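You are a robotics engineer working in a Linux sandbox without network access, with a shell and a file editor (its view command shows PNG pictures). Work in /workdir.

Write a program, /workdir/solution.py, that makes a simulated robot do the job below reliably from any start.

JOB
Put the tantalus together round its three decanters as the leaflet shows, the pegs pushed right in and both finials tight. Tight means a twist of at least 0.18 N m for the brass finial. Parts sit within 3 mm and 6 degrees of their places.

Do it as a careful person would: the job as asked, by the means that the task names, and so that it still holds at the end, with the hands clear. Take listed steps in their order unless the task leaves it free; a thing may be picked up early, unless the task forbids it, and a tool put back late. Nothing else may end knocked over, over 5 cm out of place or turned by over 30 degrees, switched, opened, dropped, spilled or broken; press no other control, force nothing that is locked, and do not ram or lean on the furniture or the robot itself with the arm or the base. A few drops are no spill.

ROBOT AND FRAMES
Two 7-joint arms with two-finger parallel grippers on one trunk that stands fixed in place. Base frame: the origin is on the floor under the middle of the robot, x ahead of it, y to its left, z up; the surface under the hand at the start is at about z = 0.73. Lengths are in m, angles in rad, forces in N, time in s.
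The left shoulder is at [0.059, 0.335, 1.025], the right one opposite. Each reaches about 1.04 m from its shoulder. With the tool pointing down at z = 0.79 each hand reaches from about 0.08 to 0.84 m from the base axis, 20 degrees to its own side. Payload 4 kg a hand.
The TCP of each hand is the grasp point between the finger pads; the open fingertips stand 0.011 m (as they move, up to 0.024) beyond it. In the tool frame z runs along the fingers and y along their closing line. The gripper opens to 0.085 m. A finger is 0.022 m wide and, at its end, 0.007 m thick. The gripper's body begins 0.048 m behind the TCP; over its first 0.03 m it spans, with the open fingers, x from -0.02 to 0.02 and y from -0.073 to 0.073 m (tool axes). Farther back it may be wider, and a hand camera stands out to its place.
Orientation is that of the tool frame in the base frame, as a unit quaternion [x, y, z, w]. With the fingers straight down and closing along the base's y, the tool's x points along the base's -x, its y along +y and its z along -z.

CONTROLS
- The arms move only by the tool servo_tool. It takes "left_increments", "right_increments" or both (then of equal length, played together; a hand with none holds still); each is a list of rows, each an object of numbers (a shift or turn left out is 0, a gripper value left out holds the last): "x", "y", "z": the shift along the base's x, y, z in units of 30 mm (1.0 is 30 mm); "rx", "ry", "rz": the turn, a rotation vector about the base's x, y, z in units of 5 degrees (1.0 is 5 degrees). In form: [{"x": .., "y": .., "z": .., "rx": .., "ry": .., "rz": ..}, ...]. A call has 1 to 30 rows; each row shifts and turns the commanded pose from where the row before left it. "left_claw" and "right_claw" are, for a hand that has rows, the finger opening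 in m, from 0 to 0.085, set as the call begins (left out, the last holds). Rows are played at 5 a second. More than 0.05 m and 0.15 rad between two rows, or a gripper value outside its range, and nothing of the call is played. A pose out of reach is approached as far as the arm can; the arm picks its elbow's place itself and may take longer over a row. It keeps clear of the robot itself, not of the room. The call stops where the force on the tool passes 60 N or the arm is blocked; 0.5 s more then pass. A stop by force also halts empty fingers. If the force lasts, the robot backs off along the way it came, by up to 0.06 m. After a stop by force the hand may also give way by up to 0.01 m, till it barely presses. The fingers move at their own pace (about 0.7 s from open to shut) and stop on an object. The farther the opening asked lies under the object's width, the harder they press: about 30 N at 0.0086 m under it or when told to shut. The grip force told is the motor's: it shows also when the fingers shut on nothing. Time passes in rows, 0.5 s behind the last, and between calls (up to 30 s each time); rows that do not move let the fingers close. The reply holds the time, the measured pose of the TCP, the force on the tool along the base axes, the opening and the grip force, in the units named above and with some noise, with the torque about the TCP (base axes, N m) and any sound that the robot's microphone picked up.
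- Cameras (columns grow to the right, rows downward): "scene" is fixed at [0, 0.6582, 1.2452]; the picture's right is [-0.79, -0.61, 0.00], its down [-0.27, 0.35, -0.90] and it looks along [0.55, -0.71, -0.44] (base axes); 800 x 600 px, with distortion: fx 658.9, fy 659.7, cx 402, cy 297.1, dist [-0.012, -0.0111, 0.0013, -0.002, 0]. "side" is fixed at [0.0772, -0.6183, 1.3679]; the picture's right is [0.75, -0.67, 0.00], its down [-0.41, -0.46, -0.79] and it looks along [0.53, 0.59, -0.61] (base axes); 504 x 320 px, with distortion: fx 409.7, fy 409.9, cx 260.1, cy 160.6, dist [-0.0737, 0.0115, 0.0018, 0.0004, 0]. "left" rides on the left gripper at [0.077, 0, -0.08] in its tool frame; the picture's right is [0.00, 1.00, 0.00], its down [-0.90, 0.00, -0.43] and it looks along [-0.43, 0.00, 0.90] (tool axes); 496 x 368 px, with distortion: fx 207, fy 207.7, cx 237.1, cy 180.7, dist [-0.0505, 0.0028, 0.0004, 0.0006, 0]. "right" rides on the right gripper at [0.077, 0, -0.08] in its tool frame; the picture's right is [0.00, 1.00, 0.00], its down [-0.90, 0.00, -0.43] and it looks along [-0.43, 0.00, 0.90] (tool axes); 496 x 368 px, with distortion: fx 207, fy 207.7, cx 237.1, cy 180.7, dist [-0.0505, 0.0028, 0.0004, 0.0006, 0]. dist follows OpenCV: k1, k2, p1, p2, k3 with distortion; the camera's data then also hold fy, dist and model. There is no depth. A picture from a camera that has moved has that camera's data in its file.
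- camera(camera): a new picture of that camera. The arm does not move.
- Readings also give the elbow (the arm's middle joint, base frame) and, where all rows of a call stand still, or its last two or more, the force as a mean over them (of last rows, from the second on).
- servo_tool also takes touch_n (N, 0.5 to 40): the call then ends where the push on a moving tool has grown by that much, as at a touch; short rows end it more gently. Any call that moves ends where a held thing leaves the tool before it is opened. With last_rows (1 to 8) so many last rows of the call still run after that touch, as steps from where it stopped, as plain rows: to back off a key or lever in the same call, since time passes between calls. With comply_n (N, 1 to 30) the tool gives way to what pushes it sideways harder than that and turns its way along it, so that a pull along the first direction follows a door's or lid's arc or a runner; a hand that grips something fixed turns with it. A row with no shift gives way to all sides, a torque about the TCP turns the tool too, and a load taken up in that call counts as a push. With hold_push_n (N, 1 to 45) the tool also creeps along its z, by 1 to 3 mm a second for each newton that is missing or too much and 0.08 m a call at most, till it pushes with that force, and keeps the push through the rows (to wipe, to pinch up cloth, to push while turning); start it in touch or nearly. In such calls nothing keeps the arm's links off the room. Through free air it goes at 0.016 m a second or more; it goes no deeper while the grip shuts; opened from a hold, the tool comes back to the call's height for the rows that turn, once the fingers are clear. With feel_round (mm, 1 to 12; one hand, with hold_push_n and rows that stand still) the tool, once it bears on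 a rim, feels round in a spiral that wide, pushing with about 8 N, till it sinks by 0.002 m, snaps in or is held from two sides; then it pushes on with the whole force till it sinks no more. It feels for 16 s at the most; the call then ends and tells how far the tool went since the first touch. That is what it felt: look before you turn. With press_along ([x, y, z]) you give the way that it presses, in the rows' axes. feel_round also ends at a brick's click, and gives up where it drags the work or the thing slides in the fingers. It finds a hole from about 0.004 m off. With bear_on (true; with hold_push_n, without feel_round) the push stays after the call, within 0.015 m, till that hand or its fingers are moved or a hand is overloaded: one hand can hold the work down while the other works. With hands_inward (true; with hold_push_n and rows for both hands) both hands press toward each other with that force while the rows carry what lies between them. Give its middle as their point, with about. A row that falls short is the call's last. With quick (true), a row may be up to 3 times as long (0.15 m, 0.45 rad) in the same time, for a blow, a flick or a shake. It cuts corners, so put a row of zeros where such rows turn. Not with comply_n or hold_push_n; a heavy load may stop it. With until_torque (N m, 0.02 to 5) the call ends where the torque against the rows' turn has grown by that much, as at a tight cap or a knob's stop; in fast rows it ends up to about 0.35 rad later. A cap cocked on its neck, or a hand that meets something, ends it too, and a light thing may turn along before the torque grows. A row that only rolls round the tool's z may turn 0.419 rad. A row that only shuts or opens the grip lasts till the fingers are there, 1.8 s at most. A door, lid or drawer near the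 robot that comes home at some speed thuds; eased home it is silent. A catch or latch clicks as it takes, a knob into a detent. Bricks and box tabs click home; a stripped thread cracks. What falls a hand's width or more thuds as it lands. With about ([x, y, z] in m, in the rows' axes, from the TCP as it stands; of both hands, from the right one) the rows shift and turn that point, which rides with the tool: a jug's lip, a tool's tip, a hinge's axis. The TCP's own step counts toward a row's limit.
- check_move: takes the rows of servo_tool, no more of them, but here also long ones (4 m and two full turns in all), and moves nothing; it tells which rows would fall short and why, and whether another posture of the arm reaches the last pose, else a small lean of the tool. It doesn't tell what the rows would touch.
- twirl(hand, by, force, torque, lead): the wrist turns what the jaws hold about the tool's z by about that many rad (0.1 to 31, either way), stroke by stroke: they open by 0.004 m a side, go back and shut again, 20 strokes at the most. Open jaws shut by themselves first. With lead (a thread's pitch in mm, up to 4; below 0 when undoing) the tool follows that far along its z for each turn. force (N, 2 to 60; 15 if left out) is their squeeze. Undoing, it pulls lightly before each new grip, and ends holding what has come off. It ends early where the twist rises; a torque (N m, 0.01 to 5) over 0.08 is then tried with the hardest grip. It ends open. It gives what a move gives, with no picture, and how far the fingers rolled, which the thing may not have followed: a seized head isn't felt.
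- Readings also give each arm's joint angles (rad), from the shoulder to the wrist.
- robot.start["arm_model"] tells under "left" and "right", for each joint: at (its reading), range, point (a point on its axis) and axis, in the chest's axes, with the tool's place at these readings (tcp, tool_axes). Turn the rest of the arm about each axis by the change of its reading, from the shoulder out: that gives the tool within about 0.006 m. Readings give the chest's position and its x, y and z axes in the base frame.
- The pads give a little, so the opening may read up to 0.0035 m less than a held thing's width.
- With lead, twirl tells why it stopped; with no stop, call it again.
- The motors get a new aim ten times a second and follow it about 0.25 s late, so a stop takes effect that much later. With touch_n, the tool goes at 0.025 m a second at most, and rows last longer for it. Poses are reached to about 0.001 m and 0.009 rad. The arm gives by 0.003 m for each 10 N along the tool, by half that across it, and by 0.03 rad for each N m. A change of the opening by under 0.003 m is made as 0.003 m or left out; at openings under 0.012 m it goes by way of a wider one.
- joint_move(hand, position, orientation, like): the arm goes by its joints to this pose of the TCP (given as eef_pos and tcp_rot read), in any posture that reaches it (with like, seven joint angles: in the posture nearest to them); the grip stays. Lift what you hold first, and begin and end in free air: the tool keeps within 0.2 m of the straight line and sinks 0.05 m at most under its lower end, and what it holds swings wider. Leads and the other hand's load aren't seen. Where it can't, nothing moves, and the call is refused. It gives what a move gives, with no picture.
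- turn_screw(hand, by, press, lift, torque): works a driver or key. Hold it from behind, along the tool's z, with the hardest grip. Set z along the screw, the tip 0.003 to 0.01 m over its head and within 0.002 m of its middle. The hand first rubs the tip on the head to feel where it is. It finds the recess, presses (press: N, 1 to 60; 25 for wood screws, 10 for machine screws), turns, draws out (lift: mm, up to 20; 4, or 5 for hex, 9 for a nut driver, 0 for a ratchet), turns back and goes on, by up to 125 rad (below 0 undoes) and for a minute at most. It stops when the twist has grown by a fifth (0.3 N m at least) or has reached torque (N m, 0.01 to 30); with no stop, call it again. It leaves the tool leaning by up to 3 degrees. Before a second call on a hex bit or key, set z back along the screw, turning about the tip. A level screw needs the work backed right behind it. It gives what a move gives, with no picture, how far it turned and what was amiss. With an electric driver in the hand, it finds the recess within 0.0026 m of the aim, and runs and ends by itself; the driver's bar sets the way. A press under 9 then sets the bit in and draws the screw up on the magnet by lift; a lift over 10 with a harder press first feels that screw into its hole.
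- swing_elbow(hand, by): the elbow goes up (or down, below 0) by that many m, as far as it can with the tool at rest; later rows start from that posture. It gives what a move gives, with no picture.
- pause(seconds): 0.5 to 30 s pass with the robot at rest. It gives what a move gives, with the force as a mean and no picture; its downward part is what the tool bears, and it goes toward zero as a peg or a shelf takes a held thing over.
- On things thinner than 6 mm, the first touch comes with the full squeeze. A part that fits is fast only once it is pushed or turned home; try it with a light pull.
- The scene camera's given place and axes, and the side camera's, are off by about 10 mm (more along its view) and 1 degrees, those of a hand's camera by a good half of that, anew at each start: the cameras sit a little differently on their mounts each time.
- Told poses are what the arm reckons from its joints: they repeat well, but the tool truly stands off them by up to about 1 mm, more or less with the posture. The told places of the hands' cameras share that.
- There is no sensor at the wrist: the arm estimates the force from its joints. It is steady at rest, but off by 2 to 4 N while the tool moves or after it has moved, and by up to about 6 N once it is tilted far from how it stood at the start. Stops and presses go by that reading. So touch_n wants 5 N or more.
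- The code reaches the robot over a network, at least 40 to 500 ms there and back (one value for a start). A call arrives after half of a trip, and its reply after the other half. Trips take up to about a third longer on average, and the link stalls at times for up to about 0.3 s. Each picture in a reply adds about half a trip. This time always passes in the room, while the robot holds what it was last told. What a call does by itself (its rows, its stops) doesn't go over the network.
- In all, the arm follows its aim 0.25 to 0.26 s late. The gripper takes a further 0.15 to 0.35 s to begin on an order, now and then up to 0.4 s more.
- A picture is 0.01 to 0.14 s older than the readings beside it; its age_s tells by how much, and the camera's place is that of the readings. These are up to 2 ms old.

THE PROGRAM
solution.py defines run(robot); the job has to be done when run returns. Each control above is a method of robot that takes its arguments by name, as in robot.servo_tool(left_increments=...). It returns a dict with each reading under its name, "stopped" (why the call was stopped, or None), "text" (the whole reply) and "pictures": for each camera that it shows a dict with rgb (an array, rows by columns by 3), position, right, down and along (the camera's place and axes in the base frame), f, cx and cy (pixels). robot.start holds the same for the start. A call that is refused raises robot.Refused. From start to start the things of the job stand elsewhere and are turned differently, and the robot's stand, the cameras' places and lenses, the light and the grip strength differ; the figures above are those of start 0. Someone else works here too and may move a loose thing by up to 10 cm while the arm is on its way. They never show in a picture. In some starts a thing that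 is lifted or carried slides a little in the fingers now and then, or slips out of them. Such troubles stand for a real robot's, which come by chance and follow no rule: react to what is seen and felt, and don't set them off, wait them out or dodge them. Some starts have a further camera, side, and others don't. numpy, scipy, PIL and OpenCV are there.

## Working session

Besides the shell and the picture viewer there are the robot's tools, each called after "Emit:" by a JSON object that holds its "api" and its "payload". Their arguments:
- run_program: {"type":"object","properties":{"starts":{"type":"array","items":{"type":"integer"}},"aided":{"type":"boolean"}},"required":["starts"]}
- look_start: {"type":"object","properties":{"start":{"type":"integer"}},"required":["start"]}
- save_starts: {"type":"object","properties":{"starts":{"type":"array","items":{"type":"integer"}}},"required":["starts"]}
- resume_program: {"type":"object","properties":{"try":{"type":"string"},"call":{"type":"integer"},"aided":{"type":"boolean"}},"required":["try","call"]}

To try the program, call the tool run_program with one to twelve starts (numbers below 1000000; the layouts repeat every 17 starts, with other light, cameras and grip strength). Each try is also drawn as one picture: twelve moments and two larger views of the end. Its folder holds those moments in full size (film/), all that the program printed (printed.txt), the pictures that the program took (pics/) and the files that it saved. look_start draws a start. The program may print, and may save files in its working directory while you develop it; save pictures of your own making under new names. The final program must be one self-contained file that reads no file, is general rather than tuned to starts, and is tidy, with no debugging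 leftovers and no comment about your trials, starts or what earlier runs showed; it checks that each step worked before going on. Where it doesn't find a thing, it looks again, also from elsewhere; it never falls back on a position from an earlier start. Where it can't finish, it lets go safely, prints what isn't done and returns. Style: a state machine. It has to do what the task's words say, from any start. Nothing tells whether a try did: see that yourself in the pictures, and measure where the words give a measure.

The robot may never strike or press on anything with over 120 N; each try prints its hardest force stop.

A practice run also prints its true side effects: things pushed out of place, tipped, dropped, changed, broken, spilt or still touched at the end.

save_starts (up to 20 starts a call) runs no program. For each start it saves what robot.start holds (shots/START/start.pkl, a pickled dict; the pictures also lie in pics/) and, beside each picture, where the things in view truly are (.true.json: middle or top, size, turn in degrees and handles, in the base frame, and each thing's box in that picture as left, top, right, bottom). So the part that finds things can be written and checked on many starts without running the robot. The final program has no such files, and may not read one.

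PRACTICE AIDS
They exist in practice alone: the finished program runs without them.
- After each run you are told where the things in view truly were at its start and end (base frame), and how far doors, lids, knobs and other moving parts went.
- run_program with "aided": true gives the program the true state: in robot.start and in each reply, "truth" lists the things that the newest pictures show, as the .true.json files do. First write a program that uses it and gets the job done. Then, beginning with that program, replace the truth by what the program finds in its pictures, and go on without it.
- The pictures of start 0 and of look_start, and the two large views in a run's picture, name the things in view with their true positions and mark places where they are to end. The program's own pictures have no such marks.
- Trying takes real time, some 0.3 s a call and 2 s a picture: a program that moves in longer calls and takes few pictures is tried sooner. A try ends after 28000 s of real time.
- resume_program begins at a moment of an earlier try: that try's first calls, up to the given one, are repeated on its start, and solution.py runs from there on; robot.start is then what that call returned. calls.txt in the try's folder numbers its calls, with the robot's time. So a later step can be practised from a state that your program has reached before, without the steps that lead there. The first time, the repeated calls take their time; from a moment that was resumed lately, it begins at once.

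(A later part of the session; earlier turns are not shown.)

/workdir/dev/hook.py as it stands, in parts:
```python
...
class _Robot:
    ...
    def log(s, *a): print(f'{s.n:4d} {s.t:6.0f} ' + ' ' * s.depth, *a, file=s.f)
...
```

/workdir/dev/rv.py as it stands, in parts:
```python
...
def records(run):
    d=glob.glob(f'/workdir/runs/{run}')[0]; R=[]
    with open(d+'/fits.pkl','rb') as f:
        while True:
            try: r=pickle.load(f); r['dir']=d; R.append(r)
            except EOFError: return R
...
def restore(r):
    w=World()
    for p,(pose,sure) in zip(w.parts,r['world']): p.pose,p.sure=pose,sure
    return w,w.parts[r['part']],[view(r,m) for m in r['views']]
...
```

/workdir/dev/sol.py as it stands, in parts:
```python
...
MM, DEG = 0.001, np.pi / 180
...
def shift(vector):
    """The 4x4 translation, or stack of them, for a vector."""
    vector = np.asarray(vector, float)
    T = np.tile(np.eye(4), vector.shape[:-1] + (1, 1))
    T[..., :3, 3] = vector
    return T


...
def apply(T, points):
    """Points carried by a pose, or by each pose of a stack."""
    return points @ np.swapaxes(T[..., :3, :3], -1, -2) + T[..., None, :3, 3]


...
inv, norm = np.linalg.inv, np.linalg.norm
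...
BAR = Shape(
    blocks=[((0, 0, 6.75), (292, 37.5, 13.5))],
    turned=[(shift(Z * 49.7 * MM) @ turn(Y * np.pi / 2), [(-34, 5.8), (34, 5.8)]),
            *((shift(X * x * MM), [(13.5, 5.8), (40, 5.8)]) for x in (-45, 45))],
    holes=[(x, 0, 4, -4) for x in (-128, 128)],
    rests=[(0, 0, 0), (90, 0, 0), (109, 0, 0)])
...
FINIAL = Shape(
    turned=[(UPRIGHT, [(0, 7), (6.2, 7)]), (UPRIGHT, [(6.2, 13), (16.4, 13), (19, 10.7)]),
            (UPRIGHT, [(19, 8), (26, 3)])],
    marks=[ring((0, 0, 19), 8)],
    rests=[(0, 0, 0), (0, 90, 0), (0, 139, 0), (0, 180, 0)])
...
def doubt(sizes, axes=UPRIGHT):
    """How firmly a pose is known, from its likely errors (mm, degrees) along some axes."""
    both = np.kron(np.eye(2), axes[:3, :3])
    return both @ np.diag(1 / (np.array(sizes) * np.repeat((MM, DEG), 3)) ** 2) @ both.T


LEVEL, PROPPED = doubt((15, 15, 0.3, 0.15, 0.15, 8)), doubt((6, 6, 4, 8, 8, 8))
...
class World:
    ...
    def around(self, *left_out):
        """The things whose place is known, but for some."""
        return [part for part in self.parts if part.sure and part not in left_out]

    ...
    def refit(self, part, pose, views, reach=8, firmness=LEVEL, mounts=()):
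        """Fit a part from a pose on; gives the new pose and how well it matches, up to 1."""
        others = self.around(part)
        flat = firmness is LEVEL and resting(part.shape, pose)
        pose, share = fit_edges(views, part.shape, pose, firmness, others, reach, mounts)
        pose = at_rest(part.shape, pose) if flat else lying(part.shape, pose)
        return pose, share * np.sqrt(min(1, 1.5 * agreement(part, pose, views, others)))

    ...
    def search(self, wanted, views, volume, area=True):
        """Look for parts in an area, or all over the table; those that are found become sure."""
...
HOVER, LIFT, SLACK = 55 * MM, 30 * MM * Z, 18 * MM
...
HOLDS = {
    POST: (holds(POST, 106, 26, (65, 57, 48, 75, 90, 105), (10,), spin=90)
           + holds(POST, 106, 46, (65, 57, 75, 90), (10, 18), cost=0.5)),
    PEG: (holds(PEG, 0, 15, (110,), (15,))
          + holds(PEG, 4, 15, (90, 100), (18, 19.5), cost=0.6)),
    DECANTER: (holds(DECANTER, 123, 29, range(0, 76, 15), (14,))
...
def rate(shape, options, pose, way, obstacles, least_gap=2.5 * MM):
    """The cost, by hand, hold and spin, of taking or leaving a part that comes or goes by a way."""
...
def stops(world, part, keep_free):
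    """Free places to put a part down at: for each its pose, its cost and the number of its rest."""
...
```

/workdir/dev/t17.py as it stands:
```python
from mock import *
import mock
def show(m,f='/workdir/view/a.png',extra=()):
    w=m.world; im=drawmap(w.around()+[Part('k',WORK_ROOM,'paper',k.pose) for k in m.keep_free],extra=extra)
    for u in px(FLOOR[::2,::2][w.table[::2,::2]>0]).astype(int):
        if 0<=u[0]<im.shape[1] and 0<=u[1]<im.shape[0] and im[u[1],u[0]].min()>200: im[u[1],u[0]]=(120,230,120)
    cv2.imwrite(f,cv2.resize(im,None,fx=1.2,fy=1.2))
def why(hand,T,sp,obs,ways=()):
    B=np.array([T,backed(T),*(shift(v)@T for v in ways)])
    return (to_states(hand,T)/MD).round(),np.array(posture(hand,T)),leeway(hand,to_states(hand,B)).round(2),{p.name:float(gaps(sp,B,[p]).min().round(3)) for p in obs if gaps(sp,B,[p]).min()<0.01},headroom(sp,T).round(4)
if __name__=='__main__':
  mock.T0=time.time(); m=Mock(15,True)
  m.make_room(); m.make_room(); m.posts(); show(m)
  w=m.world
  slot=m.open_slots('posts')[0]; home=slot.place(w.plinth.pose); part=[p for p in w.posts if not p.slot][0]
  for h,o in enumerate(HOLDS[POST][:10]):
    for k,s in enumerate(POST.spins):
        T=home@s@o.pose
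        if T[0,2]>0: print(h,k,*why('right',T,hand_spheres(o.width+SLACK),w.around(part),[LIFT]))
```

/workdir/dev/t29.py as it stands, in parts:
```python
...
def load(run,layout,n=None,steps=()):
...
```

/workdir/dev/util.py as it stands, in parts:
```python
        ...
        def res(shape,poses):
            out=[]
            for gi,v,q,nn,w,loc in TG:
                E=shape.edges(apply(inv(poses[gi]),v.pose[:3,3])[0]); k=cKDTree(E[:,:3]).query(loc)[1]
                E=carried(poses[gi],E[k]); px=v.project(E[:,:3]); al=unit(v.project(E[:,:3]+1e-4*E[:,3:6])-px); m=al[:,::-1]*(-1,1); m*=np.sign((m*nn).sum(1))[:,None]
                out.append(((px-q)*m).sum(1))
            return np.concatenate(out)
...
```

```bash
cd /workdir && sed -n '/^    def like/,$p' src/a_geometry.py | tail -n +7
```

```text
    def spheres(self, frame=UPRIGHT):
        """The skin as spheres of no size, in a frame that is given in the part's own."""
        return np.c_[apply(inv(frame), self.skin), np.zeros(len(self.skin))]

    def edges(self, eye):
        """The edge samples for an eye at the given place in the part's frame."""
        edges = rounded(self.fixed_edges, self.fillets, eye)
        return np.vstack([edges, outline(self.clouds, eye)]) if self.clouds else edges


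PLINTH_TOP, PLINTH_FRONT, POCKET_FLOOR, POCKET_PITCH = 34 * MM, 47.5 * MM, 20 * MM, 72 * MM
POST_SPAN, PEG_HEIGHT, PEG_HEAD, PEG_LENGTH = 128 * MM, 19.5 * MM, 16 * MM, 88 * MM
TENON, POST_TOP, STUD_TOP, BAR_THICK = 27 * MM, 186 * MM, 211 * MM, 13.5 * MM
NECK_TOP, PLUG = 134 * MM, 17 * MM

PLINTH = Shape(
    blocks=[((0, 0, 16.85), (303.6, 94.7, 33.7))],
    holes=[(x, 0, 30.5, 20) for x in (-72, 0, 72)],
    marks=[*(window((x, 0, 33.7), (9.9, 0, 0), (0, 18.9, 0)) for x in (-128, 128)),
           *(window((x, -47.4, 19.5), (3.9, 0, 0), (0, 0, 3.9)) for x in (-128, 128)),
           window((0, -47.4, 17.5), (45, 0, 0), (0, 0, 8))])
POST = Shape(
    blocks=[((0, 0, 13.7), (17.6, 36.2, 26.6)), ((0, 0, 106.5), (26, 46, 159))],
    turned=[(UPRIGHT, [(186, 2.9), (210.5, 2.9)])],
    marks=[window((0, y, 12.5), (3.9, 0, 0), (0, 0, -3.9 * np.sign(y))) for y in (-18, 18)],
    fillet=2.8, rests=[(90, 0, 0), (0, 90, 0)])
BAR = Shape(
    blocks=[((0, 0, 6.75), (292, 37.5, 13.5))],
    turned=[(shift(Z * 49.7 * MM) @ turn(Y * np.pi / 2), [(-34, 5.8), (34, 5.8)]),
            *((shift(X * x * MM), [(13.5, 5.8), (40, 5.8)]) for x in (-45, 45))],
    holes=[(x, 0, 4, -4) for x in (-128, 128)],
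    rests=[(0, 0, 0), (90, 0, 0), (109, 0, 0)])
PEG = Shape(
    turned=[(UPRIGHT, [(0, 6.4), (1.2, 7.6), (14.8, 7.6)]),
            (UPRIGHT, [(14.8, 3.45), (84, 3.45), (87.7, 2)])],
    rests=[(0, 93.6, 0), (0, 0, 0)])
DECANTER = Shape(
    turned=[(UPRIGHT, [(0, 28), (3, 28.8), (83, 28.8), (107, 14.4)]),
            (UPRIGHT, [(107, 14.4), (134, 14.4)])],
    marks=[ring((0, 0, 134), 10.5)],
    rests=[(0, 0, 0), (0, 90, 0)])
STOPPER = Shape(
    turned=[(UPRIGHT, [(0, 7.8), (18, 9.1)]), (UPRIGHT, [(18, 12.5), (21, 12.5)]),
            (UPRIGHT, [(22, 5), (32, 14.5), (43.5, 14.5), (52, 7.8)])],
    rests=[(0, 0, 0), (0, 80, 0), (0, 115, 0), (0, 180, 0)])
FINIAL = Shape(
    turned=[(UPRIGHT, [(0, 7), (6.2, 7)]), (UPRIGHT, [(6.2, 13), (16.4, 13), (19, 10.7)]),
            (UPRIGHT, [(19, 8), (26, 3)])],
    marks=[ring((0, 0, 19), 8)],
    rests=[(0, 0, 0), (0, 90, 0), (0, 139, 0), (0, 180, 0)])
PEG_REST = Shape(blocks=[((0, 0, 8.9), (59.4, 99.4, 17.8))],
                 marks=[window((0, y, 17.8), (29.7, 0, 0), (0, 3.5, 0)) for y in (-28, 28)])
RACK = Shape(blocks=[((0, 0, 12.8), (49.5, 169.5, 25.6))],
             holes=[(0, y, 10, 15) for y in (-55, 0, 55)])
LEAFLET = Shape(blocks=[((0, 0, 163), (4, 420, 326))], rests=[(0, 36, 0)])
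HAND = Shape(
    blocks=[((0, 0, -8), (24, 70, 64)), ((0, 0, -65), (44, 146, 70)), ((70, 0, -125), (60, 90, 90))],
    turned=[(UPRIGHT, [(-360, 50), (-90, 50)])])


class Part:
    """A thing on the table: its pose is in the base frame, None as long as it is not found.

    dropped_in lists the poses that it takes if it falls into the slot that it is bound for.
    """

    def __init__(self, name, shape, colour=None, pose=None):
        self.name, self.shape, self.colour, self.pose = name, shape, colour, pose
        self.sure, self.slot = False, None
        self.tried, self.snags, self.dropped_in = Counter(), 0, []

    @property
    def centre(self):
        return apply(self.pose, self.shape.middle)[0]


def tip_reach(width):
    """How far the fingertips stand beyond the TCP: they swing forward as the jaws shut."""
    return min(np.sqrt(0.05715 ** 2 - (width / 2 - 0.0049) ** 2) - 0.032, 0.0243)


@functools.lru_cache(64)
def hand_spheres(width):
    """The hand at an opening as spheres (x, y, z, radius) in the tool frame."""
    w, tip = width / MM / 2, tip_reach(width) / MM
    elbow = -63 - 24 * width / 0.085
    finger = [(x, w + 3.6, tip - s, 3.8) for x in (-7.2, 0, 7.2) for s in (3.8, 11, 19, 27, 34)]
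    finger += [(x, w + y, tip - s, r) for x in (-6, 6)
               for y, s, r in ((7.5, 24, 5), (10, 33, 7), (15, 42, 8), (24, 51, 9))]
    for at in (0.25, 0.5, 0.75, 1):
        finger += [(x, (w + 25) * (1 - at) + 60 * at, (tip - 51) * (1 - at) + elbow * at, 12)
                   for x in (-5, 5)]
    for at in (0.05, 0.35, 0.65):
        finger += [(x, (w + 8) * (1 - at) + 13 * at, (tip - 45) * (1 - at) - 77 * at, 7)
                   for x in (-13, 13)]
    side = finger + [(14, 13, -57, 8), (-14, 13, -57, 8), (0, 18, -69, 21), (0, 42, -82, 21),
                     (82, 9, -95, 19), (-41, 9, -94, 17), (-41, 9, -108, 17), (58, 28, -149, 20)]
    body = [(0, 0, -z, 42) for z in (118, 145, 175, 205)] + [(0, 0, -z, 52) for z in (255, 310)]
    body += [(52, 0, -112, 12), (60, 0, -149, 20)]
    return np.array(side + [(x, -y, z, r) for x, y, z, r in side] + body) * MM
```

```bash
cd /workdir/dev && cat > t35.py <<'E'
from t29 import *
np.set_printoptions(precision=1,linewidth=220)
for n in (970,1090,1340):
    m=load('021_start15',15,n); w=m.world
    part=min([p for p in w.finials if not p.slot],key=lambda p:p.pose[2,2]); part.sure=True
    H=HOLDS[FINIAL]; print(n,part.centre/MM,'axis',part.pose[:3,2].round(2),np.arccos(part.pose[2,2])/DEG)
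    tilt=np.array([np.arctan2(-h.pose[0,2],-h.pose[2,2])/DEG for h in H]).round(); back=np.array([norm(h.pose[:3,3]-Z*0.0113)/MM for h in H]).round()
    def ok(P,lg=2.5*MM): 
        a=rate(FINIAL,H,P,LIFT,w.around(part),lg).min(-1); return [sorted({(int(abs(t)),int(b)) for t,b,c in zip(tilt,back,row) if np.isfinite(c)}) for row in a[1:]]
    print(' take',ok(part.pose,1.5*MM))
for pose,cost,num in stops(w,part,[]):
    if num==0 or cost<0.55: print(num,pose[:3,3]/MM,pose[:3,2].round(1),[sorted({t for t,b in r}) for r in ok(shift(2*MM*Z)@pose)])
E
python3 t35.py 2>&1 | cut -c1-250 | head -40
```

```text
970 [ 550.  -480.3  743. ] axis [0. 0. 1.] 0.0
 take [[(0, 16), (0, 18), (0, 20), (15, 16), (15, 18), (15, 20), (30, 18), (30, 20), (45, 18), (45, 20), (60, 20)]]
1090 [ 542.8 -395.1  741.8] axis [ 0.5 -0.5 -0.8] 138.99999999999997
 take [[]]
1340 [ 544.2 -391.9  741.8] axis [-0.4 -0.5 -0.8] 139.0
 take [[(90, 16), (90, 18), (90, 20)]]
0 [520. 120. 730.] [0. 0. 1.] [[0, 15, 30, 45, 60]]
0 [520.  75. 730.] [0. 0. 1.] [[0, 15, 30, 45]]
0 [ 415. -300.  730.] [0. 0. 1.] [[0, 15, 30, 45, 60]]
0 [535. 120. 730.] [0. 0. 1.] [[0, 15, 30, 45, 60]]
0 [535.  75. 730.] [0. 0. 1.] [[0, 15, 30, 45]]
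0 [ 460. -330.  730.] [0. 0. 1.] [[0, 15, 30, 45, 60]]
1 [ 402. -300.  743.] [1. 0. 0.] [[29, 60, 75, 90]]
1 [ 405.8 -309.2  743. ] [0.7 0.7 0. ] [[29, 60, 75, 90]]
1 [ 415. -313.  743.] [0. 1. 0.] [[29, 45, 60, 75, 90]]
1 [ 424.2 -309.2  743. ] [-0.7  0.7  0. ] [[29, 30, 45, 60, 75, 90]]
1 [ 428. -300.  743.] [-1.  0.  0.] [[29, 75, 90]]
1 [ 424.2 -290.8  743. ] [-0.7 -0.7  0. ] [[29, 60, 75, 90]]
1 [ 415. -287.  743.] [-0. -1.  0.] [[29, 45, 60, 75, 90]]
1 [ 405.8 -290.8  743. ] [ 0.7 -0.7  0. ] [[29, 30, 45, 60, 75, 90]]
```

```bash
cd /workdir/dev && cat > slides.py <<'E'
import re,glob,sys,numpy as np
np.set_printoptions(precision=1,suppress=True)
f=lambda s:np.array(list(map(float,s.split())))
tot={}
for d in sorted(glob.glob('/workdir/runs/'+sys.argv[1])):
    base=None
    for l in open(d+'/log.txt'):
        m=re.search(r'^ *(\d+) .*fit (.*?)( held)? q ([\d.]+) x\d d \[(.*?)\] err \[(.*?)\] tilt (\S+)',l)
        if ' go ' in l: go=re.search(r'\[(.*?)\]',l).group(1)
        if not m: continue
        dd,e=f(m[5]),f(m[6])
        if not m[3]: base=e; first=True; continue
        k=m[2].split()[-1]; tot[k]=tot.get(k,0)+first
        slide=base-(e-dd[:3])
        if np.linalg.norm(slide)>2.2 or np.linalg.norm(e)>2.5: print(d[-11:],m[1],m[2],'1st' if first else '   ','q',m[4],'slid',slide,'fit',dd,'err',e,m[7],'|',' '.join(go.split()[3:]))
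        base=e; first=False
print(tot)
E
python3 slides.py '021*' | cut -c1-200; grep -h -A16 "lim 20" ../runs/02[01]*/log.txt | python3 -c "
import sys,re
F=[]
for l in sys.stdin:
    if 'lim 20' in l: print(F[:12]) if F else 0; F=[]
    m=re.search(r'\] F \[(.*?)\]',l)
    if m and '->' not in l: F.append(round(float(m[1].split()[2])))
print(F)" | paste - - -
```

```text
021_start14 755 green stopper 1st q 0.78 slid [-0.2 -0.4  0.1] fit [-0.2  2.8 -5.1 -2.9  0.4  0. ] err [ 0.1  3.1 -5.2] 3/0 | 0 0 90
021_start14 762 green stopper     q 0.69 slid [-0.1  0.   0.1] fit [-0.  0.  0. -0.  0. -0.] err [ 0.2  3.1 -5.3] 0/3 | 0 -3 90
021_start14 792 green stopper     q 0.67 slid [-0.4 -1.1  0.8] fit [-0.  0.  0. -0. -0. -0.] err [ 0.6  4.2 -6.1] 0/1 | 0 -3 90
[3, 8, 11, 12, 14, 16, 15, 16, 17, 19, 16, 13]	[4, 9, 11, 12, 12, 12, 13, 14, 13, 18, 20, 25]	[8, 8, 8, 9, 9, 13, 16, 20, 24, 27, 23, 18]
[8, 11, 13, 13, 12, 13, 12, 15, 18, 21, 23, 25]	[2, 5, 8, 9, 10, 13, 12, 12, 14, 14, 19, 15]	[3, 6, 10, 12, 14, 17, 19, 14, 11, 7, 2]
[10, 10, 9, 9, 10, 12, 16, 20, 24, 26, 30, 25]	[10, 12, 14, 14, 14, 14, 15, 19, 21, 24, 29, 24]	[8, 12, 12, 11, 12, 11, 16, 19, 21, 26, 29, 26]
[3, 7, 10, 13, 15, 18, 19, 21, 18, 13, 11, 7]	[5, 7, 11, 11, 12, 12, 12, 12, 12, 15, 18, 21]	[3, 5, 10, 12, 13, 14, 16, 16, 16, 16, 16, 19]
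[6, 8, 10, 12, 13, 14, 14, 14, 15, 18, 20, 23]	[7, 9, 11, 13, 14, 13, 15, 14, 17, 22, 24, 26]	[13, 15, 17, 18, 19, 20, 21, 20, 22, 26, 28, 33]
[12, 15, 15, 13, 11, 13, 16, 21, 24, 27, 32, 27]	[4, 6, 8, 9, 11, 12, 14, 15, 16, 16, 15, 16]	[9, 9, 10, 9, 7, 7, 12, 15, 18, 22, 25, 27]
[3, 6, 10, 13, 14, 15, 18, 17, 17, 17, 19, 15]	[1, 4, 7, 9, 11, 11, 10, 10, 11, 14, 17, 19]	[6, 8, 11, 13, 13, 15, 14, 14, 15, 18, 18, 22]
[7, 8, 10, 10, 11, 10, 13, 16, 17, 20, 23, 26]	[2, 4, 9, 11, 12, 14, 16, 18, 18, 19, 15, 12]	[8, 9, 9, 9, 9, 12, 15, 18, 22, 22, 25, 28]
[4, 7, 10, 12, 14, 16, 20, 20, 21, 18, 15, 11]	[4, 7, 10, 12, 14, 16, 17, 17, 17, 17, 19, 21]	[5, 8, 12, 14, 15, 18, 20, 21, 20, 21, 20, 22]
[2, 6, 9, 10, 13, 15, 17, 18, 20, 18, 16, 12]	[6, 8, 10, 12, 14, 16, 17, 19, 19, 19, 19, 19, 21, 24, 21, 18]	Traceback (most recent call last):
  File "/workdir/dev/slides.py", line 9, in <module>
    if ' go ' in l: go=re.search(r'\[(.*?)\]',l).group(1)
                       ^^^^^^^^^^^^^^^^^^^^^^^^^^^^^^^
AttributeError: 'NoneType' object has no attribute 'group'
```

```bash
cd /workdir/dev && sed -i "s/if ' go ' in l:/if re.search(r' go [lr] ',l):/" slides.py && python3 slides.py '021*' | cut -c1-200; python3 slides.py '020*' | grep -v " post " | cut -c1-200 | tail -12; cat t27.py | head -12; python3 t27.py 021_start14 "755:green stopper"
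```

```text
021_start14 755 green stopper 1st q 0.78 slid [-0.2 -0.4  0.1] fit [-0.2  2.8 -5.1 -2.9  0.4  0. ] err [ 0.1  3.1 -5.2] 3/0 | 0 0 90
021_start14 762 green stopper     q 0.69 slid [-0.1  0.   0.1] fit [-0.  0.  0. -0.  0. -0.] err [ 0.2  3.1 -5.3] 0/3 | 0 -3 90
021_start14 792 green stopper     q 0.67 slid [-0.4 -1.1  0.8] fit [-0.  0.  0. -0. -0. -0.] err [ 0.6  4.2 -6.1] 0/1 | 0 -3 90
021_start14 1014 red stopper     q 0.83 slid [ 0.3  0.4 -0. ] fit [ 0.1 -1.1 -1.8  3.4  0.8  0. ] err [-0.2 -1.  -2.3] 3/0 | 0 15 284
021_start14 1044 red stopper     q 0.87 slid [-0.5 -0.3  1.4] fit [ 0.  0. -0.  0. -0.  0.] err [-0.2 -0.7 -2.7] 0/3 | 0 12 284
021_start15 163 post 1st q 0.96 slid [ 0.4 -1.5 -6.2] fit [ 0.5 -0.7 -5.3  2.9  1.6 -0.1] err [0.2 0.4 0.9] 87/87 | 0 15 300
021_start15 377 finial 1st q 0.65 slid [ 0.4 -0.6 -0.1] fit [-0.2  1.2  2.4  0.3 -0.1 -0. ] err [-0.8  1.   2.5] 0/0 | 0 0 270
021_start15 411 peg 1st q 0.52 slid [ 2.6 -1.6 -3.4] fit [-0.1  0.  -0.2  0.   0.1  0. ] err [ 2.  -0.2  3.1] 90/86 | -34 -9 163
021_start15 416 peg 1st q 0.43 slid [ 2.5 -0.6 -3. ] fit [-0.1  0.1  0.  -0.  -0.1  0.1] err [ 2.3 -0.9  2.9] 90/86 | -34 -9 163
021_start15 434 peg 1st q 0.47 slid [ 0.8 -1.  -2.9] fit [-0.2 -0.1 -0.2  0.   0.   0.1] err [ 2.7 -0.4  2.6] 89/87 | -34 -9 163
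021_start15 439 peg 1st q 0.50 slid [-0.4 -1.  -2.2] fit [-0.1  0.2 -0.   0.   0.1  0.1] err [ 2.7 -0.4  2.1] 90/87 | -34 -9 163
021_start15 444 peg 1st q 0.40 slid [ 0.  -0.7 -2.3] fit [0.  0.2 0.1 0.  0.1 0.1] err [ 2.5 -0.3  2.3] 90/87 | -34 -9 163
021_start15 463 peg 1st q 0.57 slid [-0.  -0.3 -2.2] fit [-0.1  0.  -0.   0.   0.   0. ] err [ 2.2 -0.8  2.1] 90/87 | -34 -9 163
021_start15 468 peg 1st q 0.54 slid [ 0.8 -1.9 -2.3] fit [-0.   0.   0.2 -0.  -0.1  0.1] err [ 2.4 -0.   2.4] 90/87 | -34 -9 163
021_start15 546 red decanter     q 0.89 slid [ 0.5  0.5 -0.1] fit [-0.7  1.2  0.4  0.5 -0.  -0. ] err [-2.8  1.4 -0.4] 0/0 | 0 -15 153
021_start15 808 green stopper     q 0.81 slid [ 0.1 -0.  -0.2] fit [-0.1 -0.9  3.1  2.9 -0.  -0. ] err [ 0.5 -1.   3.4] 3/1 | 0 15 93
021_start15 815 green stopper     q 0.81 slid [ 0.7 -0.6  0.7] fit [-0. -0. -0. -0. -0. -0.] err [-0.2 -0.4  2.7] 0/3 | 0 18 93
021_start15 844 green stopper     q 0.71 slid [-0.6  0.6  0.2] fit [-0.  0.  0. -0. -0.  0.] err [ 0.4 -1.   2.5] 0/2 | 0 18 93
/021_start2 91 bar 1st q 0.65 slid [-0.6 -0.8 -4.3] fit [ 0.3  0.2 -0.9  0.7 -0.4 -0.1] err [0.3 1.1 3.4] 1/0 | 0 -1 240
/021_start2 191 post 1st q 0.80 slid [ 3.  -0.5 -3.9] fit [ 1.8  0.1  3.1 -0.  -2.3 -0. ] err [-0.9  0.5  7. ] 3/2 | 0 -57 1
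/021_start2 196 post 1st q 0.65 slid [-0.9  0.5 -7.2] fit [-0. -0.  0. -0. -0.  0.] err [-0.2  0.3  7.1] 0/0 | 0 -57 1
/021_start2 207 post 1st q 0.70 slid [-0.5 -0.1 -6.9] fit [ 0.   0.   0.1  0.  -0.1 -0. ] err [-0.6  0.9  6.9] 0/0 | 0 -57 1
/021_start2 421 peg 1st q 0.96 slid [ 2.   0.6 -1.2] fit [-0.1 -0.  -0.2  0.   0.2 -0.1] err [-0.9  0.4  0.9] 90/90 | -30 -5 171
/021_start4 128 bar 1st q 0.49 slid [ 0.7  1.2 -4.5] fit [ 0.  -0.2 -0.1 -0.3 -0.   0.2] err [-0.8 -1.5  4.4] 0/2 | -28 0 120
/021_start4 366 finial 1st q 0.87 slid [-0.3 -0.2  0.2] fit [ 1.8  0.4  2.5 -0.1  0.6 -0. ] err [1.8 0.5 2.3] 0/0 | 0 0 195
/021_start4 400 peg 1st q 0.75 slid [0.2 0.9 0.1] fit [-4.7 -0.6  2.2 -0.   0.3 -0.8] err [-4.5  0.1  2. ] 90/90 | -30 0 185
/021_start4 405 peg 1st q 0.76 slid [ 5.9  1.2 -2.9] fit [-0.  -0.  -0.  -0.   0.1 -0.1] err [-5.2  0.1  2.8] 90/90 | -30 0 185
/021_start4 409 peg 1st q 0.87 slid [ 5.2  1.1 -2.7] fit [-0.1  0.  -0.1  0.  -0.   0. ] err [-5.3  0.6  2.5] 90/90 | -30 0 185
/021_start4 619 green decanter 1st q 0.80 slid [-0.6  0.4 -5.6] fit [ 0.6  1.  -2.7 -0.2  0.4  0. ] err [0.  1.5 2.9] 0/0 | 0 15 228
/021_start4 623 green decanter     q 0.79 slid [0.7 0.3 0.3] fit [ 0.  0. -0.  0.  0.  0.] err [-0.7  1.2  2.6] 0/0 | 0 15 228
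/021_start4 628 green decanter     q 0.79 slid [-0.3 -0.6 -0.3] fit [ 0. -0. -0.  0.  0.  0.] err [-0.4  1.8  2.9] 0/0 | 0 15 228
/021_start4 637 green decanter     q 0.79 slid [-0.5  0.9  0.5] fit [-0.  0.  0.  0.  0.  0.] err [0.1 0.9 2.4] 0/0 | 0 15 228
/021_start4 706 blue stopper     q 0.02 slid [-0.1 -0.1  4. ] fit [-0.  0. -0.  0.  0. -0.] err [-0.1 -0.2 -4.5] 0/0 | 0 -30 273
/021_start5 280 blue stopper 1st q 0.78 slid [-0.7 -1.1 -0.8] fit [ 2.2  1.6  1.4 -0.1  1.   0. ] err [1.  1.2 2.2] 1/0 | 0 0 210
/021_start5 340 peg 1st q 0.86 slid [-0.5  0.8  0.4] fit [-4.2 -0.6  1.8  0.   0.8 -0.7] err [-3.4 -0.9  2.6] 91/90 | -30 0 179
/021_start5 343 peg     q 0.88 slid [ 0.3 -0.3  0.5] fit [ 0.  -0.   0.1  0.   0.  -0. ] err [-3.7 -0.6  2.2] 90/91 | -30 0 179
/021_start5 427 peg 1st q 0.81 slid [-0.4  0.3 -0.2] fit [-0.1 -0.6 -2.7 -0.1  2.2 -0.1] err [ 1.2 -0.  -2.6] 92/90 | -30 0 182
/021_start5 432 peg 1st q 0.68 slid [-1.4  1.3  1.8] fit [ 0.   0.2  0.2  0.  -0.  -0. ] err [ 1.8 -0.5 -1.7] 90/92 | -30 0 182
/021_start5 456 peg 1st q 0.64 slid [-0.4  1.9  1.2] fit [-0.   0.   0.   0.  -0.  -0.1] err [ 1.3 -0.5 -1.3] 90/91 | -30 0 182
/021_start5 461 peg 1st q 0.69 slid [-1.3  1.6  0.8] fit [-0.1  0.  -0.1 -0.   0.1 -0. ] err [ 1.7 -0.7 -1. ] 90/91 | -30 0 182
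/021_start5 536 red decanter 1st q 0.88 slid [-1.5  0.7 -3.3] fit [-2.   0.2 -2.2 -0.3 -0.  -0. ] err [-0.2  0.8  1.1] 0/0 | 0 -15 0
/021_start9 357 peg 1st q 0.81 slid [ 2.9 -2.5 -0.5] fit [0.1 0.1 0.3 0.  0.2 0.1] err [1.  0.  0.7] 90/90 | 25 -2 173
/021_start9 360 peg 1st q 0.73 slid [ 2.9 -3.6 -1.6] fit [-0.1  0.  -0.   0.   0.   0. ] err [1.2 0.1 1.5] 90/90 | 25 -2 173
/021_start9 365 peg 1st q 0.81 slid [ 2.  -2.7 -0.9] fit [-0.1 -0.1 -0.1  0.   0.2  0.1] err [1.2 0.5 0.7] 90/90 | 25 -2 173
/021_start9 370 peg 1st q 0.74 slid [ 1.4 -2.2 -1.3] fit [-0.   0.   0.1 -0.  -0.   0.1] err [1.5 0.5 1.3] 90/90 | 25 -2 173
{'bar': 11, 'post': 56, 'stopper': 24, 'decanter': 23, 'peg': 37, 'finial': 16}
/020_start8 521 peg 1st q 0.76 slid [ 5.8  3.  -0.2] fit [-0.1  0.  -0.1 -0.   0.   0.1] err [-2.6 -0.8 -0. ] 90/94 | 0 -25 5
/020_start8 526 peg 1st q 0.82 slid [4.6 1.6 0.1] fit [-0.  0.  0. -0.  0.  0.] err [-2.3 -0.5 -0.2] 90/94 | 0 -25 5
/020_start8 543 peg 1st q 0.74 slid [ 5.7  2.9 -0.2] fit [-0.1  0.  -0.1  0.  -0.1 -0. ] err [-2.1 -0.3  0. ] 90/92 | 0 -25 5
/020_start8 547 peg 1st q 0.80 slid [ 3.2  1.1 -0.1] fit [-0.  -0.  -0.1 -0.   0.2  0. ] err [-1.6 -1.1 -0.1] 90/93 | 0 -25 5
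/020_start8 552 peg 1st q 0.91 slid [ 5.5  2.2 -0.1] fit [ 0.1 -0.   0.2 -0.   0.  -0. ] err [-1.5 -0.2  0.2] 90/92 | 0 -25 5
/020_start8 557 peg 1st q 0.81 slid [ 4.8  2.6 -0.3] fit [-0.   0.1  0.   0.  -0.2  0. ] err [-1.3 -0.9  0.2] 90/93 | 0 -25 5
/020_start8 575 peg 1st q 0.72 slid [ 5.3  2.3 -0.8] fit [-0.  -0.1  0.1  0.  -0.1 -0.1] err [-1.5 -0.4  0.8] 89/92 | 0 -25 5
/020_start8 580 peg 1st q 0.73 slid [ 4.8  2.8 -0.6] fit [-0.   0.   0.   0.  -0.1 -0. ] err [-1.7 -0.9  0.5] 90/91 | 0 -25 5
/020_start8 656 red decanter 1st q 0.70 slid [-0.5 -0.4 -0.1] fit [-0. -0.  0. -0. -0. -0.] err [2.6 0.7 0.1] 0/0 | 0 -15 15
/020_start8 761 blue decanter 1st q 0.67 slid [-1.8 -1.3  0. ] fit [-0.  0.  0. -0. -0.  0.] err [ 0.6  0.4 -0.1] 0/0 | 0 15 120
/020_start8 857 green decanter 1st q 0.53 slid [0.1 0.7 0.5] fit [ 0. -0. -0. -0.  0. -0.] err [ 3.2  0.8 -0.5] 0/1 | 0 -45 30
{'bar': 17, 'post': 97, 'stopper': 23, 'decanter': 50, 'peg': 37, 'finial': 8}
from rv import *
run=sys.argv[1]; R=records(run); ims=[]
for a in sys.argv[2:]:
    n,name=a.split(':'); r=find(R,int(n),name); w,p,V=restore(r); near,far=r['extra']
    p.pose=r['prior']; close=w.refit(p,p.pose,V,3,near); wide=w.refit(p,w.refit(p,p.pose,V,16,far)[0],V,3,far)
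    for pose,q in (close,wide):
        t=Trace(V[-1],p.shape,pose,w.around(p),3)
        print(a,round(q,2),len(t.local),(between(p.pose,pose)/np.repeat((MM,DEG),3)).round(1))
        ims.append(shot(dict(r,pose=pose,quality=q),sc=2,full=True)[::1,150:-150])
tile(ims,2)
755:green stopper 0.36 25 [-0.  -0.  -0.   0.  -0.   0.1]
755:green stopper 0.78 27 [-0.4  1.5 -5.1 -2.9  0.4  0.1]
```

View /workdir/view/a.png

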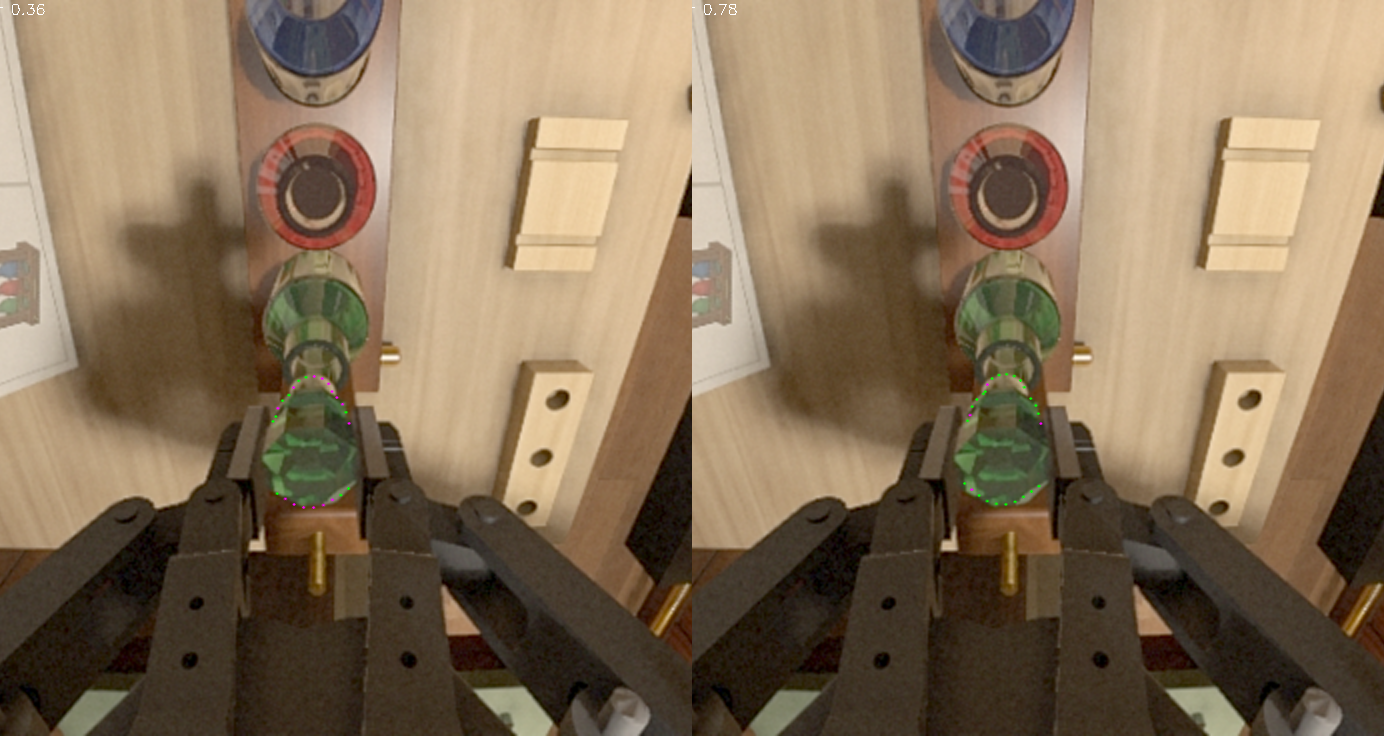

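```bash
cd /workdir && sed -n '/^class Trace/,$p' src/b_vision.py
```

```text
class Trace:
    """The visible edge samples of a shape in a view, and the picture's contrast across them."""

    STEP = 0.5

    def __init__(self, view, shape, pose, others, reach):
        eye = view.pose[:3, 3]
        edges = carried(pose, shape.edges(apply(inv(pose), eye)[0]))
        back = unit(eye - edges[:, :3])
        one, two = (back * edges[:, 6:9]).sum(1), (back * edges[:, 9:12]).sum(1)
        keep = (np.maximum(one, two) > 0.15) & (np.minimum(abs(one), abs(two)) > 0.08)
        keep &= view.shows(edges[:, :3], view.project(edges[:, :3]), others)
        keep &= ~hidden(edges[:, :3], eye, shape.solids[:len(shape.blocks)], pose, -0.7 * MM)
        edges, self.outline = edges[keep], (one * two < 0)[keep]
        self.local = apply(inv(pose), edges[:, :3])
        self.pixels = view.project(edges[:, :3])
        along = unit(view.project(edges[:, :3] + 1e-4 * edges[:, 3:6]) - self.pixels)
        self.normal = along[:, ::-1] * (-1, 1)
        outward = view.project(edges[:, :3] + 1e-4 * (edges[:, 6:9] + edges[:, 9:12])) - self.pixels
        self.normal *= np.where((outward * self.normal).sum(1) < 0, -1, 1)[:, None]
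        self.offsets = np.arange(-reach - 1, reach + 1.01, self.STEP)
        self.contrast = np.zeros((len(edges), len(self.offsets)))
        if len(edges):
            steps = np.arange(-reach - 2, reach + 2.01, self.STEP)
            across = self.pixels[:, None] + steps[:, None] * self.normal[:, None]
            image = view.light
            light = sum(view.sample(image, across + k * along[:, None], cv2.INTER_CUBIC)
                        for k in (-1, 0, 1)).clip(0) / 3
            self.rise = norm(light[:, 4:] - light[:, :-4], axis=2)
            level = (light[:, 4:] + light[:, :-4]).mean(2) / 2
            self.contrast = self.rise / (level + 0.004) ** 0.75

    def best_slide(self, reach):
        """The shift in the picture that lays the most samples on edges."""
        slides = grid(*[np.arange(-reach, reach + 0.1)] * 2)
        slides = slides[norm(slides, axis=1) <= reach]
        columns = np.round((slides @ self.normal.T - self.offsets[0]) / self.STEP).astype(int)
        found = np.sqrt(np.minimum(self.contrast, 1))[np.arange(len(self.normal)), columns].mean(1)
        return slides[np.argmax(found * (1 - 0.1 * (norm(slides, axis=1) / reach) ** 2))]

    def match(self, spread, slide=(0, 0)):
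        """For each sample the offset to the likeliest edge near it, and that edge's weight."""
        rise = self.rise
        peak = np.zeros(rise.shape, bool)
        peak[:, 1:-1] = (rise[:, 1:-1] >= rise[:, :-2]) & (rise[:, 1:-1] > rise[:, 2:])
        away = self.offsets - (self.normal @ slide)[:, None]
        merit = peak * np.minimum(self.contrast, 0.6) * np.exp(-0.5 * (away / spread) ** 2)
        rows, k = np.arange(len(rise)), merit.argmax(1).clip(1, rise.shape[1] - 2)
        a, b, c = rise[rows, k - 1], rise[rows, k], rise[rows, k + 1]
        offset = self.offsets[k] + self.STEP * 0.5 * (a - c) / np.minimum(a - 2 * b + c, -1e-9)
        weight = np.clip((self.contrast[rows, k] - 0.06) / 0.25, 0, 1) * (merit[rows, k] > 0.01)
        return np.where(weight > 0, offset, 0), weight


def doubt(sizes, axes=UPRIGHT):
    """How firmly a pose is known, from its likely errors (mm, degrees) along some axes."""
    both = np.kron(np.eye(2), axes[:3, :3])
    return both @ np.diag(1 / (np.array(sizes) * np.repeat((MM, DEG), 3)) ** 2) @ both.T


LEVEL, PROPPED = doubt((15, 15, 0.3, 0.15, 0.15, 8)), doubt((6, 6, 4, 8, 8, 8))
STANDING, MOUNTED = doubt((2, 2, 0.2, 0.15, 0.15, 1)), doubt((5, 5, 7, 0.6, 0.6, 0.6))


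def fit_edges(views, shape, pose, firmness, others, reach, mounts=()):
    """Lay a shape on the edges in the views, up to reach pixels from where a pose puts it.

    The camera mounts that are listed are corrected along the way. Gives the pose and the
    share of the shape's edges that were found.
    """
    back = shift(-shape.middle)
    now = first = pose @ inv(back)
    size, swell = 7 + 6 * len(mounts), 0.0
    spreads = [s for s in (2.5, 2.0, 1.5, 1.2, 1.0) if s <= reach]
    for spread in spreads:
        sliding = spread == spreads[0] and reach > 3
        matches = []
        for view in views:
            trace = Trace(view, shape, now @ back, others, reach + 3 if sliding else 5)
            if len(trace.local) >= 6:
                offset, weight = trace.match(spread, trace.best_slide(reach) if sliding else (0, 0))
                matches.append((view, trace, trace.pixels + offset[:, None] * trace.normal, weight))
        for again in range(3):
            H, g = np.zeros((size, size)), np.zeros(size)
            hits = samples = 0
            for view, trace, target, weight in matches:
                P = apply(now @ back, trace.local)
                pixels = view.project(P + np.r_[np.zeros((1, 3)), 1e-5 * np.eye(3)][:, None])
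                across = ((pixels - target) * trace.normal).sum(-1)
                error, slope = across[0] + swell * trace.outline, (across[1:] - across[0]).T / 1e-5
                J = np.zeros((len(P), size))
                J[:, :7] = np.c_[slope, np.cross(P - now[:3, 3], slope), trace.outline]
                for k, mount in enumerate(mounts):
                    if mount is view.mount:
                        lever, axes = np.cross(P - view.pose[:3, 3], slope), view.told[:3, :3]
                        J[:, 7 + 6 * k:13 + 6 * k] = -np.c_[slope @ axes, lever @ axes]
                scale = reach if sliding and not again else 0.45 * spread
                trust = weight / (1 + (error / scale) ** 2) / (0.15 + 0.01 * len(P))
                H += J.T @ (J * trust[:, None])
                g += J.T @ (trust * error)
                hits += ((weight > 0.2) & (abs(error) < 0.8)).sum()
                samples += len(P)
            prior = block_diag(firmness, 1 / 0.4 ** 2, *(MOUNTED for _ in mounts))
            strayed = np.hstack([between(first, now), swell, *(between(UPRIGHT, m) for m in mounts)])
            step = -np.linalg.solve(H + prior, g + prior @ strayed)
            now, swell = moved(now, step[:6]), swell + step[6]
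            for mount, motion in zip(mounts, step[7:].reshape(-1, 6)):
                mount[:] = moved(mount, motion)
    return now @ back, hits / max(samples, 1)


def fit_mouth(views, pose, others):
    """Shift a standing decanter so that the even, dark ring of its mouth matches the views.

    Gives the pose and how well it matches, up to 1.
    """
    moves = grid(*[np.arange(-4.5, 4.6, 0.25) * MM] * 2, [0])
    radii = np.array([9.7, 11.6, 13.2, 15.1]) * MM
    rings, scores = hoops(pose, [NECK_TOP] * 4, radii, 32).reshape(4, 32, 3), []
    for view in views:
        seen = view.shows(rings[1], view.project(rings[1]), others)
        if seen.sum() >= 10:
            light = np.log(view.light + 0.01)
            shades = [view.sample(light, view.project(ring[seen] + moves[:, None])) for ring in rings]
            unlike = norm(shades - np.median(shades[1], axis=1)[:, None], axis=-1).clip(max=0.5)
            scores.append((1, -1, -1, 1) @ unlike.mean(-1))
    if not scores:
        return pose, 0
    score = np.mean(scores, axis=0) - 0.04 * (norm(moves, axis=1) / (4 * MM)) ** 2
    return shift(moves[score.argmax()]) @ pose, score.max()
```

```bash
cd /workdir/dev && cat > t36.py <<'E'
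from rv import *
NAMES = {'plinth': 'tantalus plinth', 'post': 'end post', 'bar': 'locking bar', 'peg': 'brass peg', 'finial': 'brass finial'}
def err(r,part,pose):
    c = apply(pose, part.shape.middle * (1, 1, 29 / 27.75) if part.shape is BAR else part.shape.middle)[0]
    L = [np.array(t['centre']) for t in r['truth'] if t['name'] == NAMES.get(part.name, part.name)]
    return min((c-t for t in L),key=norm)/MM if L else np.full(3,np.nan)
def slid(sizes,sag,tool,taken,centre):
    spread=inv(doubt(sizes,tool))
    for up in (tool[2,:3],taken[2,:3]):
        way=tool[:3,:3]@(up*(1,0,1))*sag*MM; spread[:3,:3]+=np.outer(way,way)
    A=np.eye(6); A[:3,3:]=np.cross(centre-tool[:3,3],np.eye(3))
    return inv(A@spread@A.T)
if __name__=='__main__':
  out=[]
  for d in sorted(glob.glob('/workdir/runs/'+sys.argv[1])):
    R=records(d.split('/')[-1]); last=None
    for r in R:
        if r['kind']!='follow': continue
        near,far=r['extra']; tool=r['views'][-1][3]
        held=r['views'][-1][4]<0.06 and not np.allclose(near,LEVEL) and np.linalg.eigvalsh(near[:3,:3]).min()>1/(0.7*MM)**2
        if not held: last=r; first=True; continue
        if not first: continue
        first=False
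        w,p,V=restore(r); p.pose=r['prior']; taken=last['views'][-1][3]
        c=w.refit(p,p.pose,V,3,near); res={'prior':(err(r,p,p.pose),0),'close':(err(r,p,c[0]),c[1])}
        for nm,F in (('old',doubt((5, 0.4, 5, 0.5, 6, 0.5),tool)),('a',slid((1,0.4,1,0.5,4,0.5),4,tool,taken,p.centre)),('b',slid((0.6,0.3,0.6,0.3,2,0.3),3,tool,taken,p.centre)),('c',slid((0.4,0.2,0.4,0.3,1,0.3),3,tool,taken,p.centre))):
            pose,q=w.refit(p,w.refit(p,p.pose,V,16,F)[0],V,3,F); res[nm]=(err(r,p,pose),q)
        out.append((d[-11:],r['n'],p.name,res))
  pickle.dump(out,open('/tmp/held.pkl','wb'))
E
python3 t36.py '021*' && cat > t37.py <<'E'
import pickle,numpy as np
from numpy.linalg import norm
O=pickle.load(open('/tmp/held.pkl','rb'))
for k in 'bar post peg decanter stopper finial'.split():
    S=[o for o in O if o[2].split()[-1]==k and np.isfinite(o[3]['prior'][0]).all()]
    print(k,len(S),' '.join(f"{nm}: {np.sqrt(np.mean([norm(o[3][nm][0])**2 for o in S])):.1f}/{max(norm(o[3][nm][0]) for o in S):.1f}" for nm in S[0][3]))
    for o in S:
        if max(norm(o[3][nm][0]) for nm in ('prior','b'))>2.6: print('     ',o[0],o[1],' '.join(f"{nm} {norm(e):.1f} q{q:.2f}" for nm,(e,q) in o[3].items()))
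E
python3 t37.py
```

```text
bar 11 prior: 2.1/4.8 close: 1.9/4.7 old: 2.8/4.7 a: 2.4/4.1 b: 2.2/4.6 c: 2.1/4.4
      /021_start2 91 prior 4.4 q0.00 close 3.6 q0.65 old 0.8 q0.70 a 0.9 q0.70 b 1.1 q0.67 c 1.2 q0.66
      /021_start4 128 prior 4.8 q0.00 close 4.7 q0.49 old 4.6 q0.52 a 4.1 q0.54 b 4.6 q0.54 c 4.4 q0.53
post 56 prior: 1.9/7.1 close: 1.9/7.1 old: 2.9/15.2 a: 2.1/7.3 b: 2.0/7.3 c: 2.1/7.4
      021_start15 163 prior 6.3 q0.00 close 5.7 q0.69 old 1.0 q0.96 a 1.0 q0.96 b 0.8 q0.96 c 0.7 q0.98
      /021_start2 191 prior 4.7 q0.00 close 4.3 q0.67 old 7.1 q0.80 a 7.0 q0.80 b 7.1 q0.80 c 7.4 q0.78
      /021_start2 196 prior 7.1 q0.00 close 7.1 q0.65 old 7.3 q0.65 a 7.3 q0.65 b 7.3 q0.65 c 7.3 q0.65
      /021_start2 207 prior 6.9 q0.00 close 7.0 q0.70 old 6.9 q0.78 a 6.9 q0.78 b 7.0 q0.78 c 7.2 q0.78
      /021_start4 197 prior 1.1 q0.00 close 1.0 q0.78 old 3.7 q0.79 a 3.6 q0.79 b 3.4 q0.78 c 3.4 q0.69
      /021_start5 191 prior 0.3 q0.00 close 0.4 q0.78 old 15.2 q0.61 a 4.6 q0.78 b 4.4 q0.76 c 4.6 q0.73
peg 37 prior: 2.5/5.9 close: 2.4/5.9 old: 4.9/11.2 a: 3.1/7.8 b: 3.1/9.5 c: 2.7/6.6
      021_start15 411 prior 3.9 q0.00 close 3.7 q0.52 old 6.8 q0.56 a 4.0 q0.23 b 2.8 q0.60 c 2.8 q0.56
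      021_start15 416 prior 3.8 q0.00 close 3.8 q0.43 old 2.9 q0.46 a 2.6 q0.33 b 2.4 q0.57 c 2.9 q0.49
      021_start15 434 prior 4.1 q0.00 close 3.8 q0.47 old 9.2 q0.28 a 4.6 q0.33 b 4.0 q0.33 c 4.0 q0.34
      021_start15 439 prior 3.5 q0.00 close 3.4 q0.50 old 9.6 q0.40 a 4.6 q0.55 b 4.5 q0.54 c 4.4 q0.55
      021_start15 444 prior 3.4 q0.00 close 3.4 q0.40 old 8.8 q0.32 a 3.5 q0.30 b 2.1 q0.45 c 2.6 q0.40
      021_start15 463 prior 3.2 q0.00 close 3.1 q0.57 old 4.4 q0.59 a 5.0 q0.26 b 4.6 q0.53 c 2.3 q0.46
      021_start15 468 prior 3.3 q0.00 close 3.4 q0.54 old 7.9 q0.51 a 5.5 q0.52 b 2.6 q0.60 c 2.6 q0.58
      /021_start2 281 prior 2.4 q0.00 close 2.4 q0.70 old 4.9 q0.69 a 2.9 q0.69 b 2.6 q0.76 c 2.5 q0.77
      /021_start4 405 prior 5.9 q0.00 close 5.9 q0.76 old 7.1 q0.79 a 6.1 q0.76 b 6.0 q0.80 c 5.9 q0.80
      /021_start4 409 prior 5.9 q0.00 close 5.9 q0.87 old 7.6 q0.79 a 6.1 q0.80 b 5.9 q0.87 c 5.9 q0.79
      /021_start5 427 prior 1.4 q0.00 close 1.2 q0.51 old 2.9 q0.81 a 3.9 q0.72 b 7.0 q0.56 c 6.6 q0.59
      /021_start5 432 prior 2.7 q0.00 close 2.6 q0.68 old 1.4 q0.74 a 2.4 q0.66 b 2.4 q0.67 c 2.4 q0.66
      /021_start5 451 prior 1.6 q0.00 close 1.6 q0.57 old 2.0 q0.61 a 5.2 q0.00 b 3.3 q0.69 c 2.7 q0.59
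      /021_start5 461 prior 2.1 q0.00 close 2.1 q0.69 old 11.2 q0.39 a 7.8 q0.00 b 9.5 q0.37 c 6.2 q0.45
decanter 23 prior: 1.9/5.6 close: 1.9/5.6 old: 1.5/3.3 a: 1.4/2.9 b: 1.3/2.3 c: 1.2/2.1
      /021_start4 619 prior 5.6 q0.00 close 5.6 q0.38 old 3.3 q0.80 a 2.9 q0.76 b 2.3 q0.78 c 1.4 q0.68
      /021_start5 536 prior 3.9 q0.00 close 3.9 q0.45 old 1.4 q0.88 a 1.1 q0.87 b 1.2 q0.86 c 1.3 q0.82
stopper 24 prior: 1.0/1.6 close: 1.0/1.6 old: 2.8/6.1 a: 1.7/4.4 b: 1.6/4.6 c: 1.7/5.1
      021_start14 1009 prior 0.7 q0.00 close 0.7 q0.62 old 4.9 q0.52 a 4.4 q0.53 b 4.6 q0.61 c 3.9 q0.54
      /021_start9 804 prior 1.3 q0.00 close 1.3 q0.68 old 3.9 q0.64 a 3.7 q0.57 b 3.7 q0.50 c 5.1 q0.57
finial 16 prior: 0.7/1.4 close: 0.7/1.2 old: 2.2/3.6 a: 2.2/4.7 b: 1.2/2.2 c: 1.0/2.4
```

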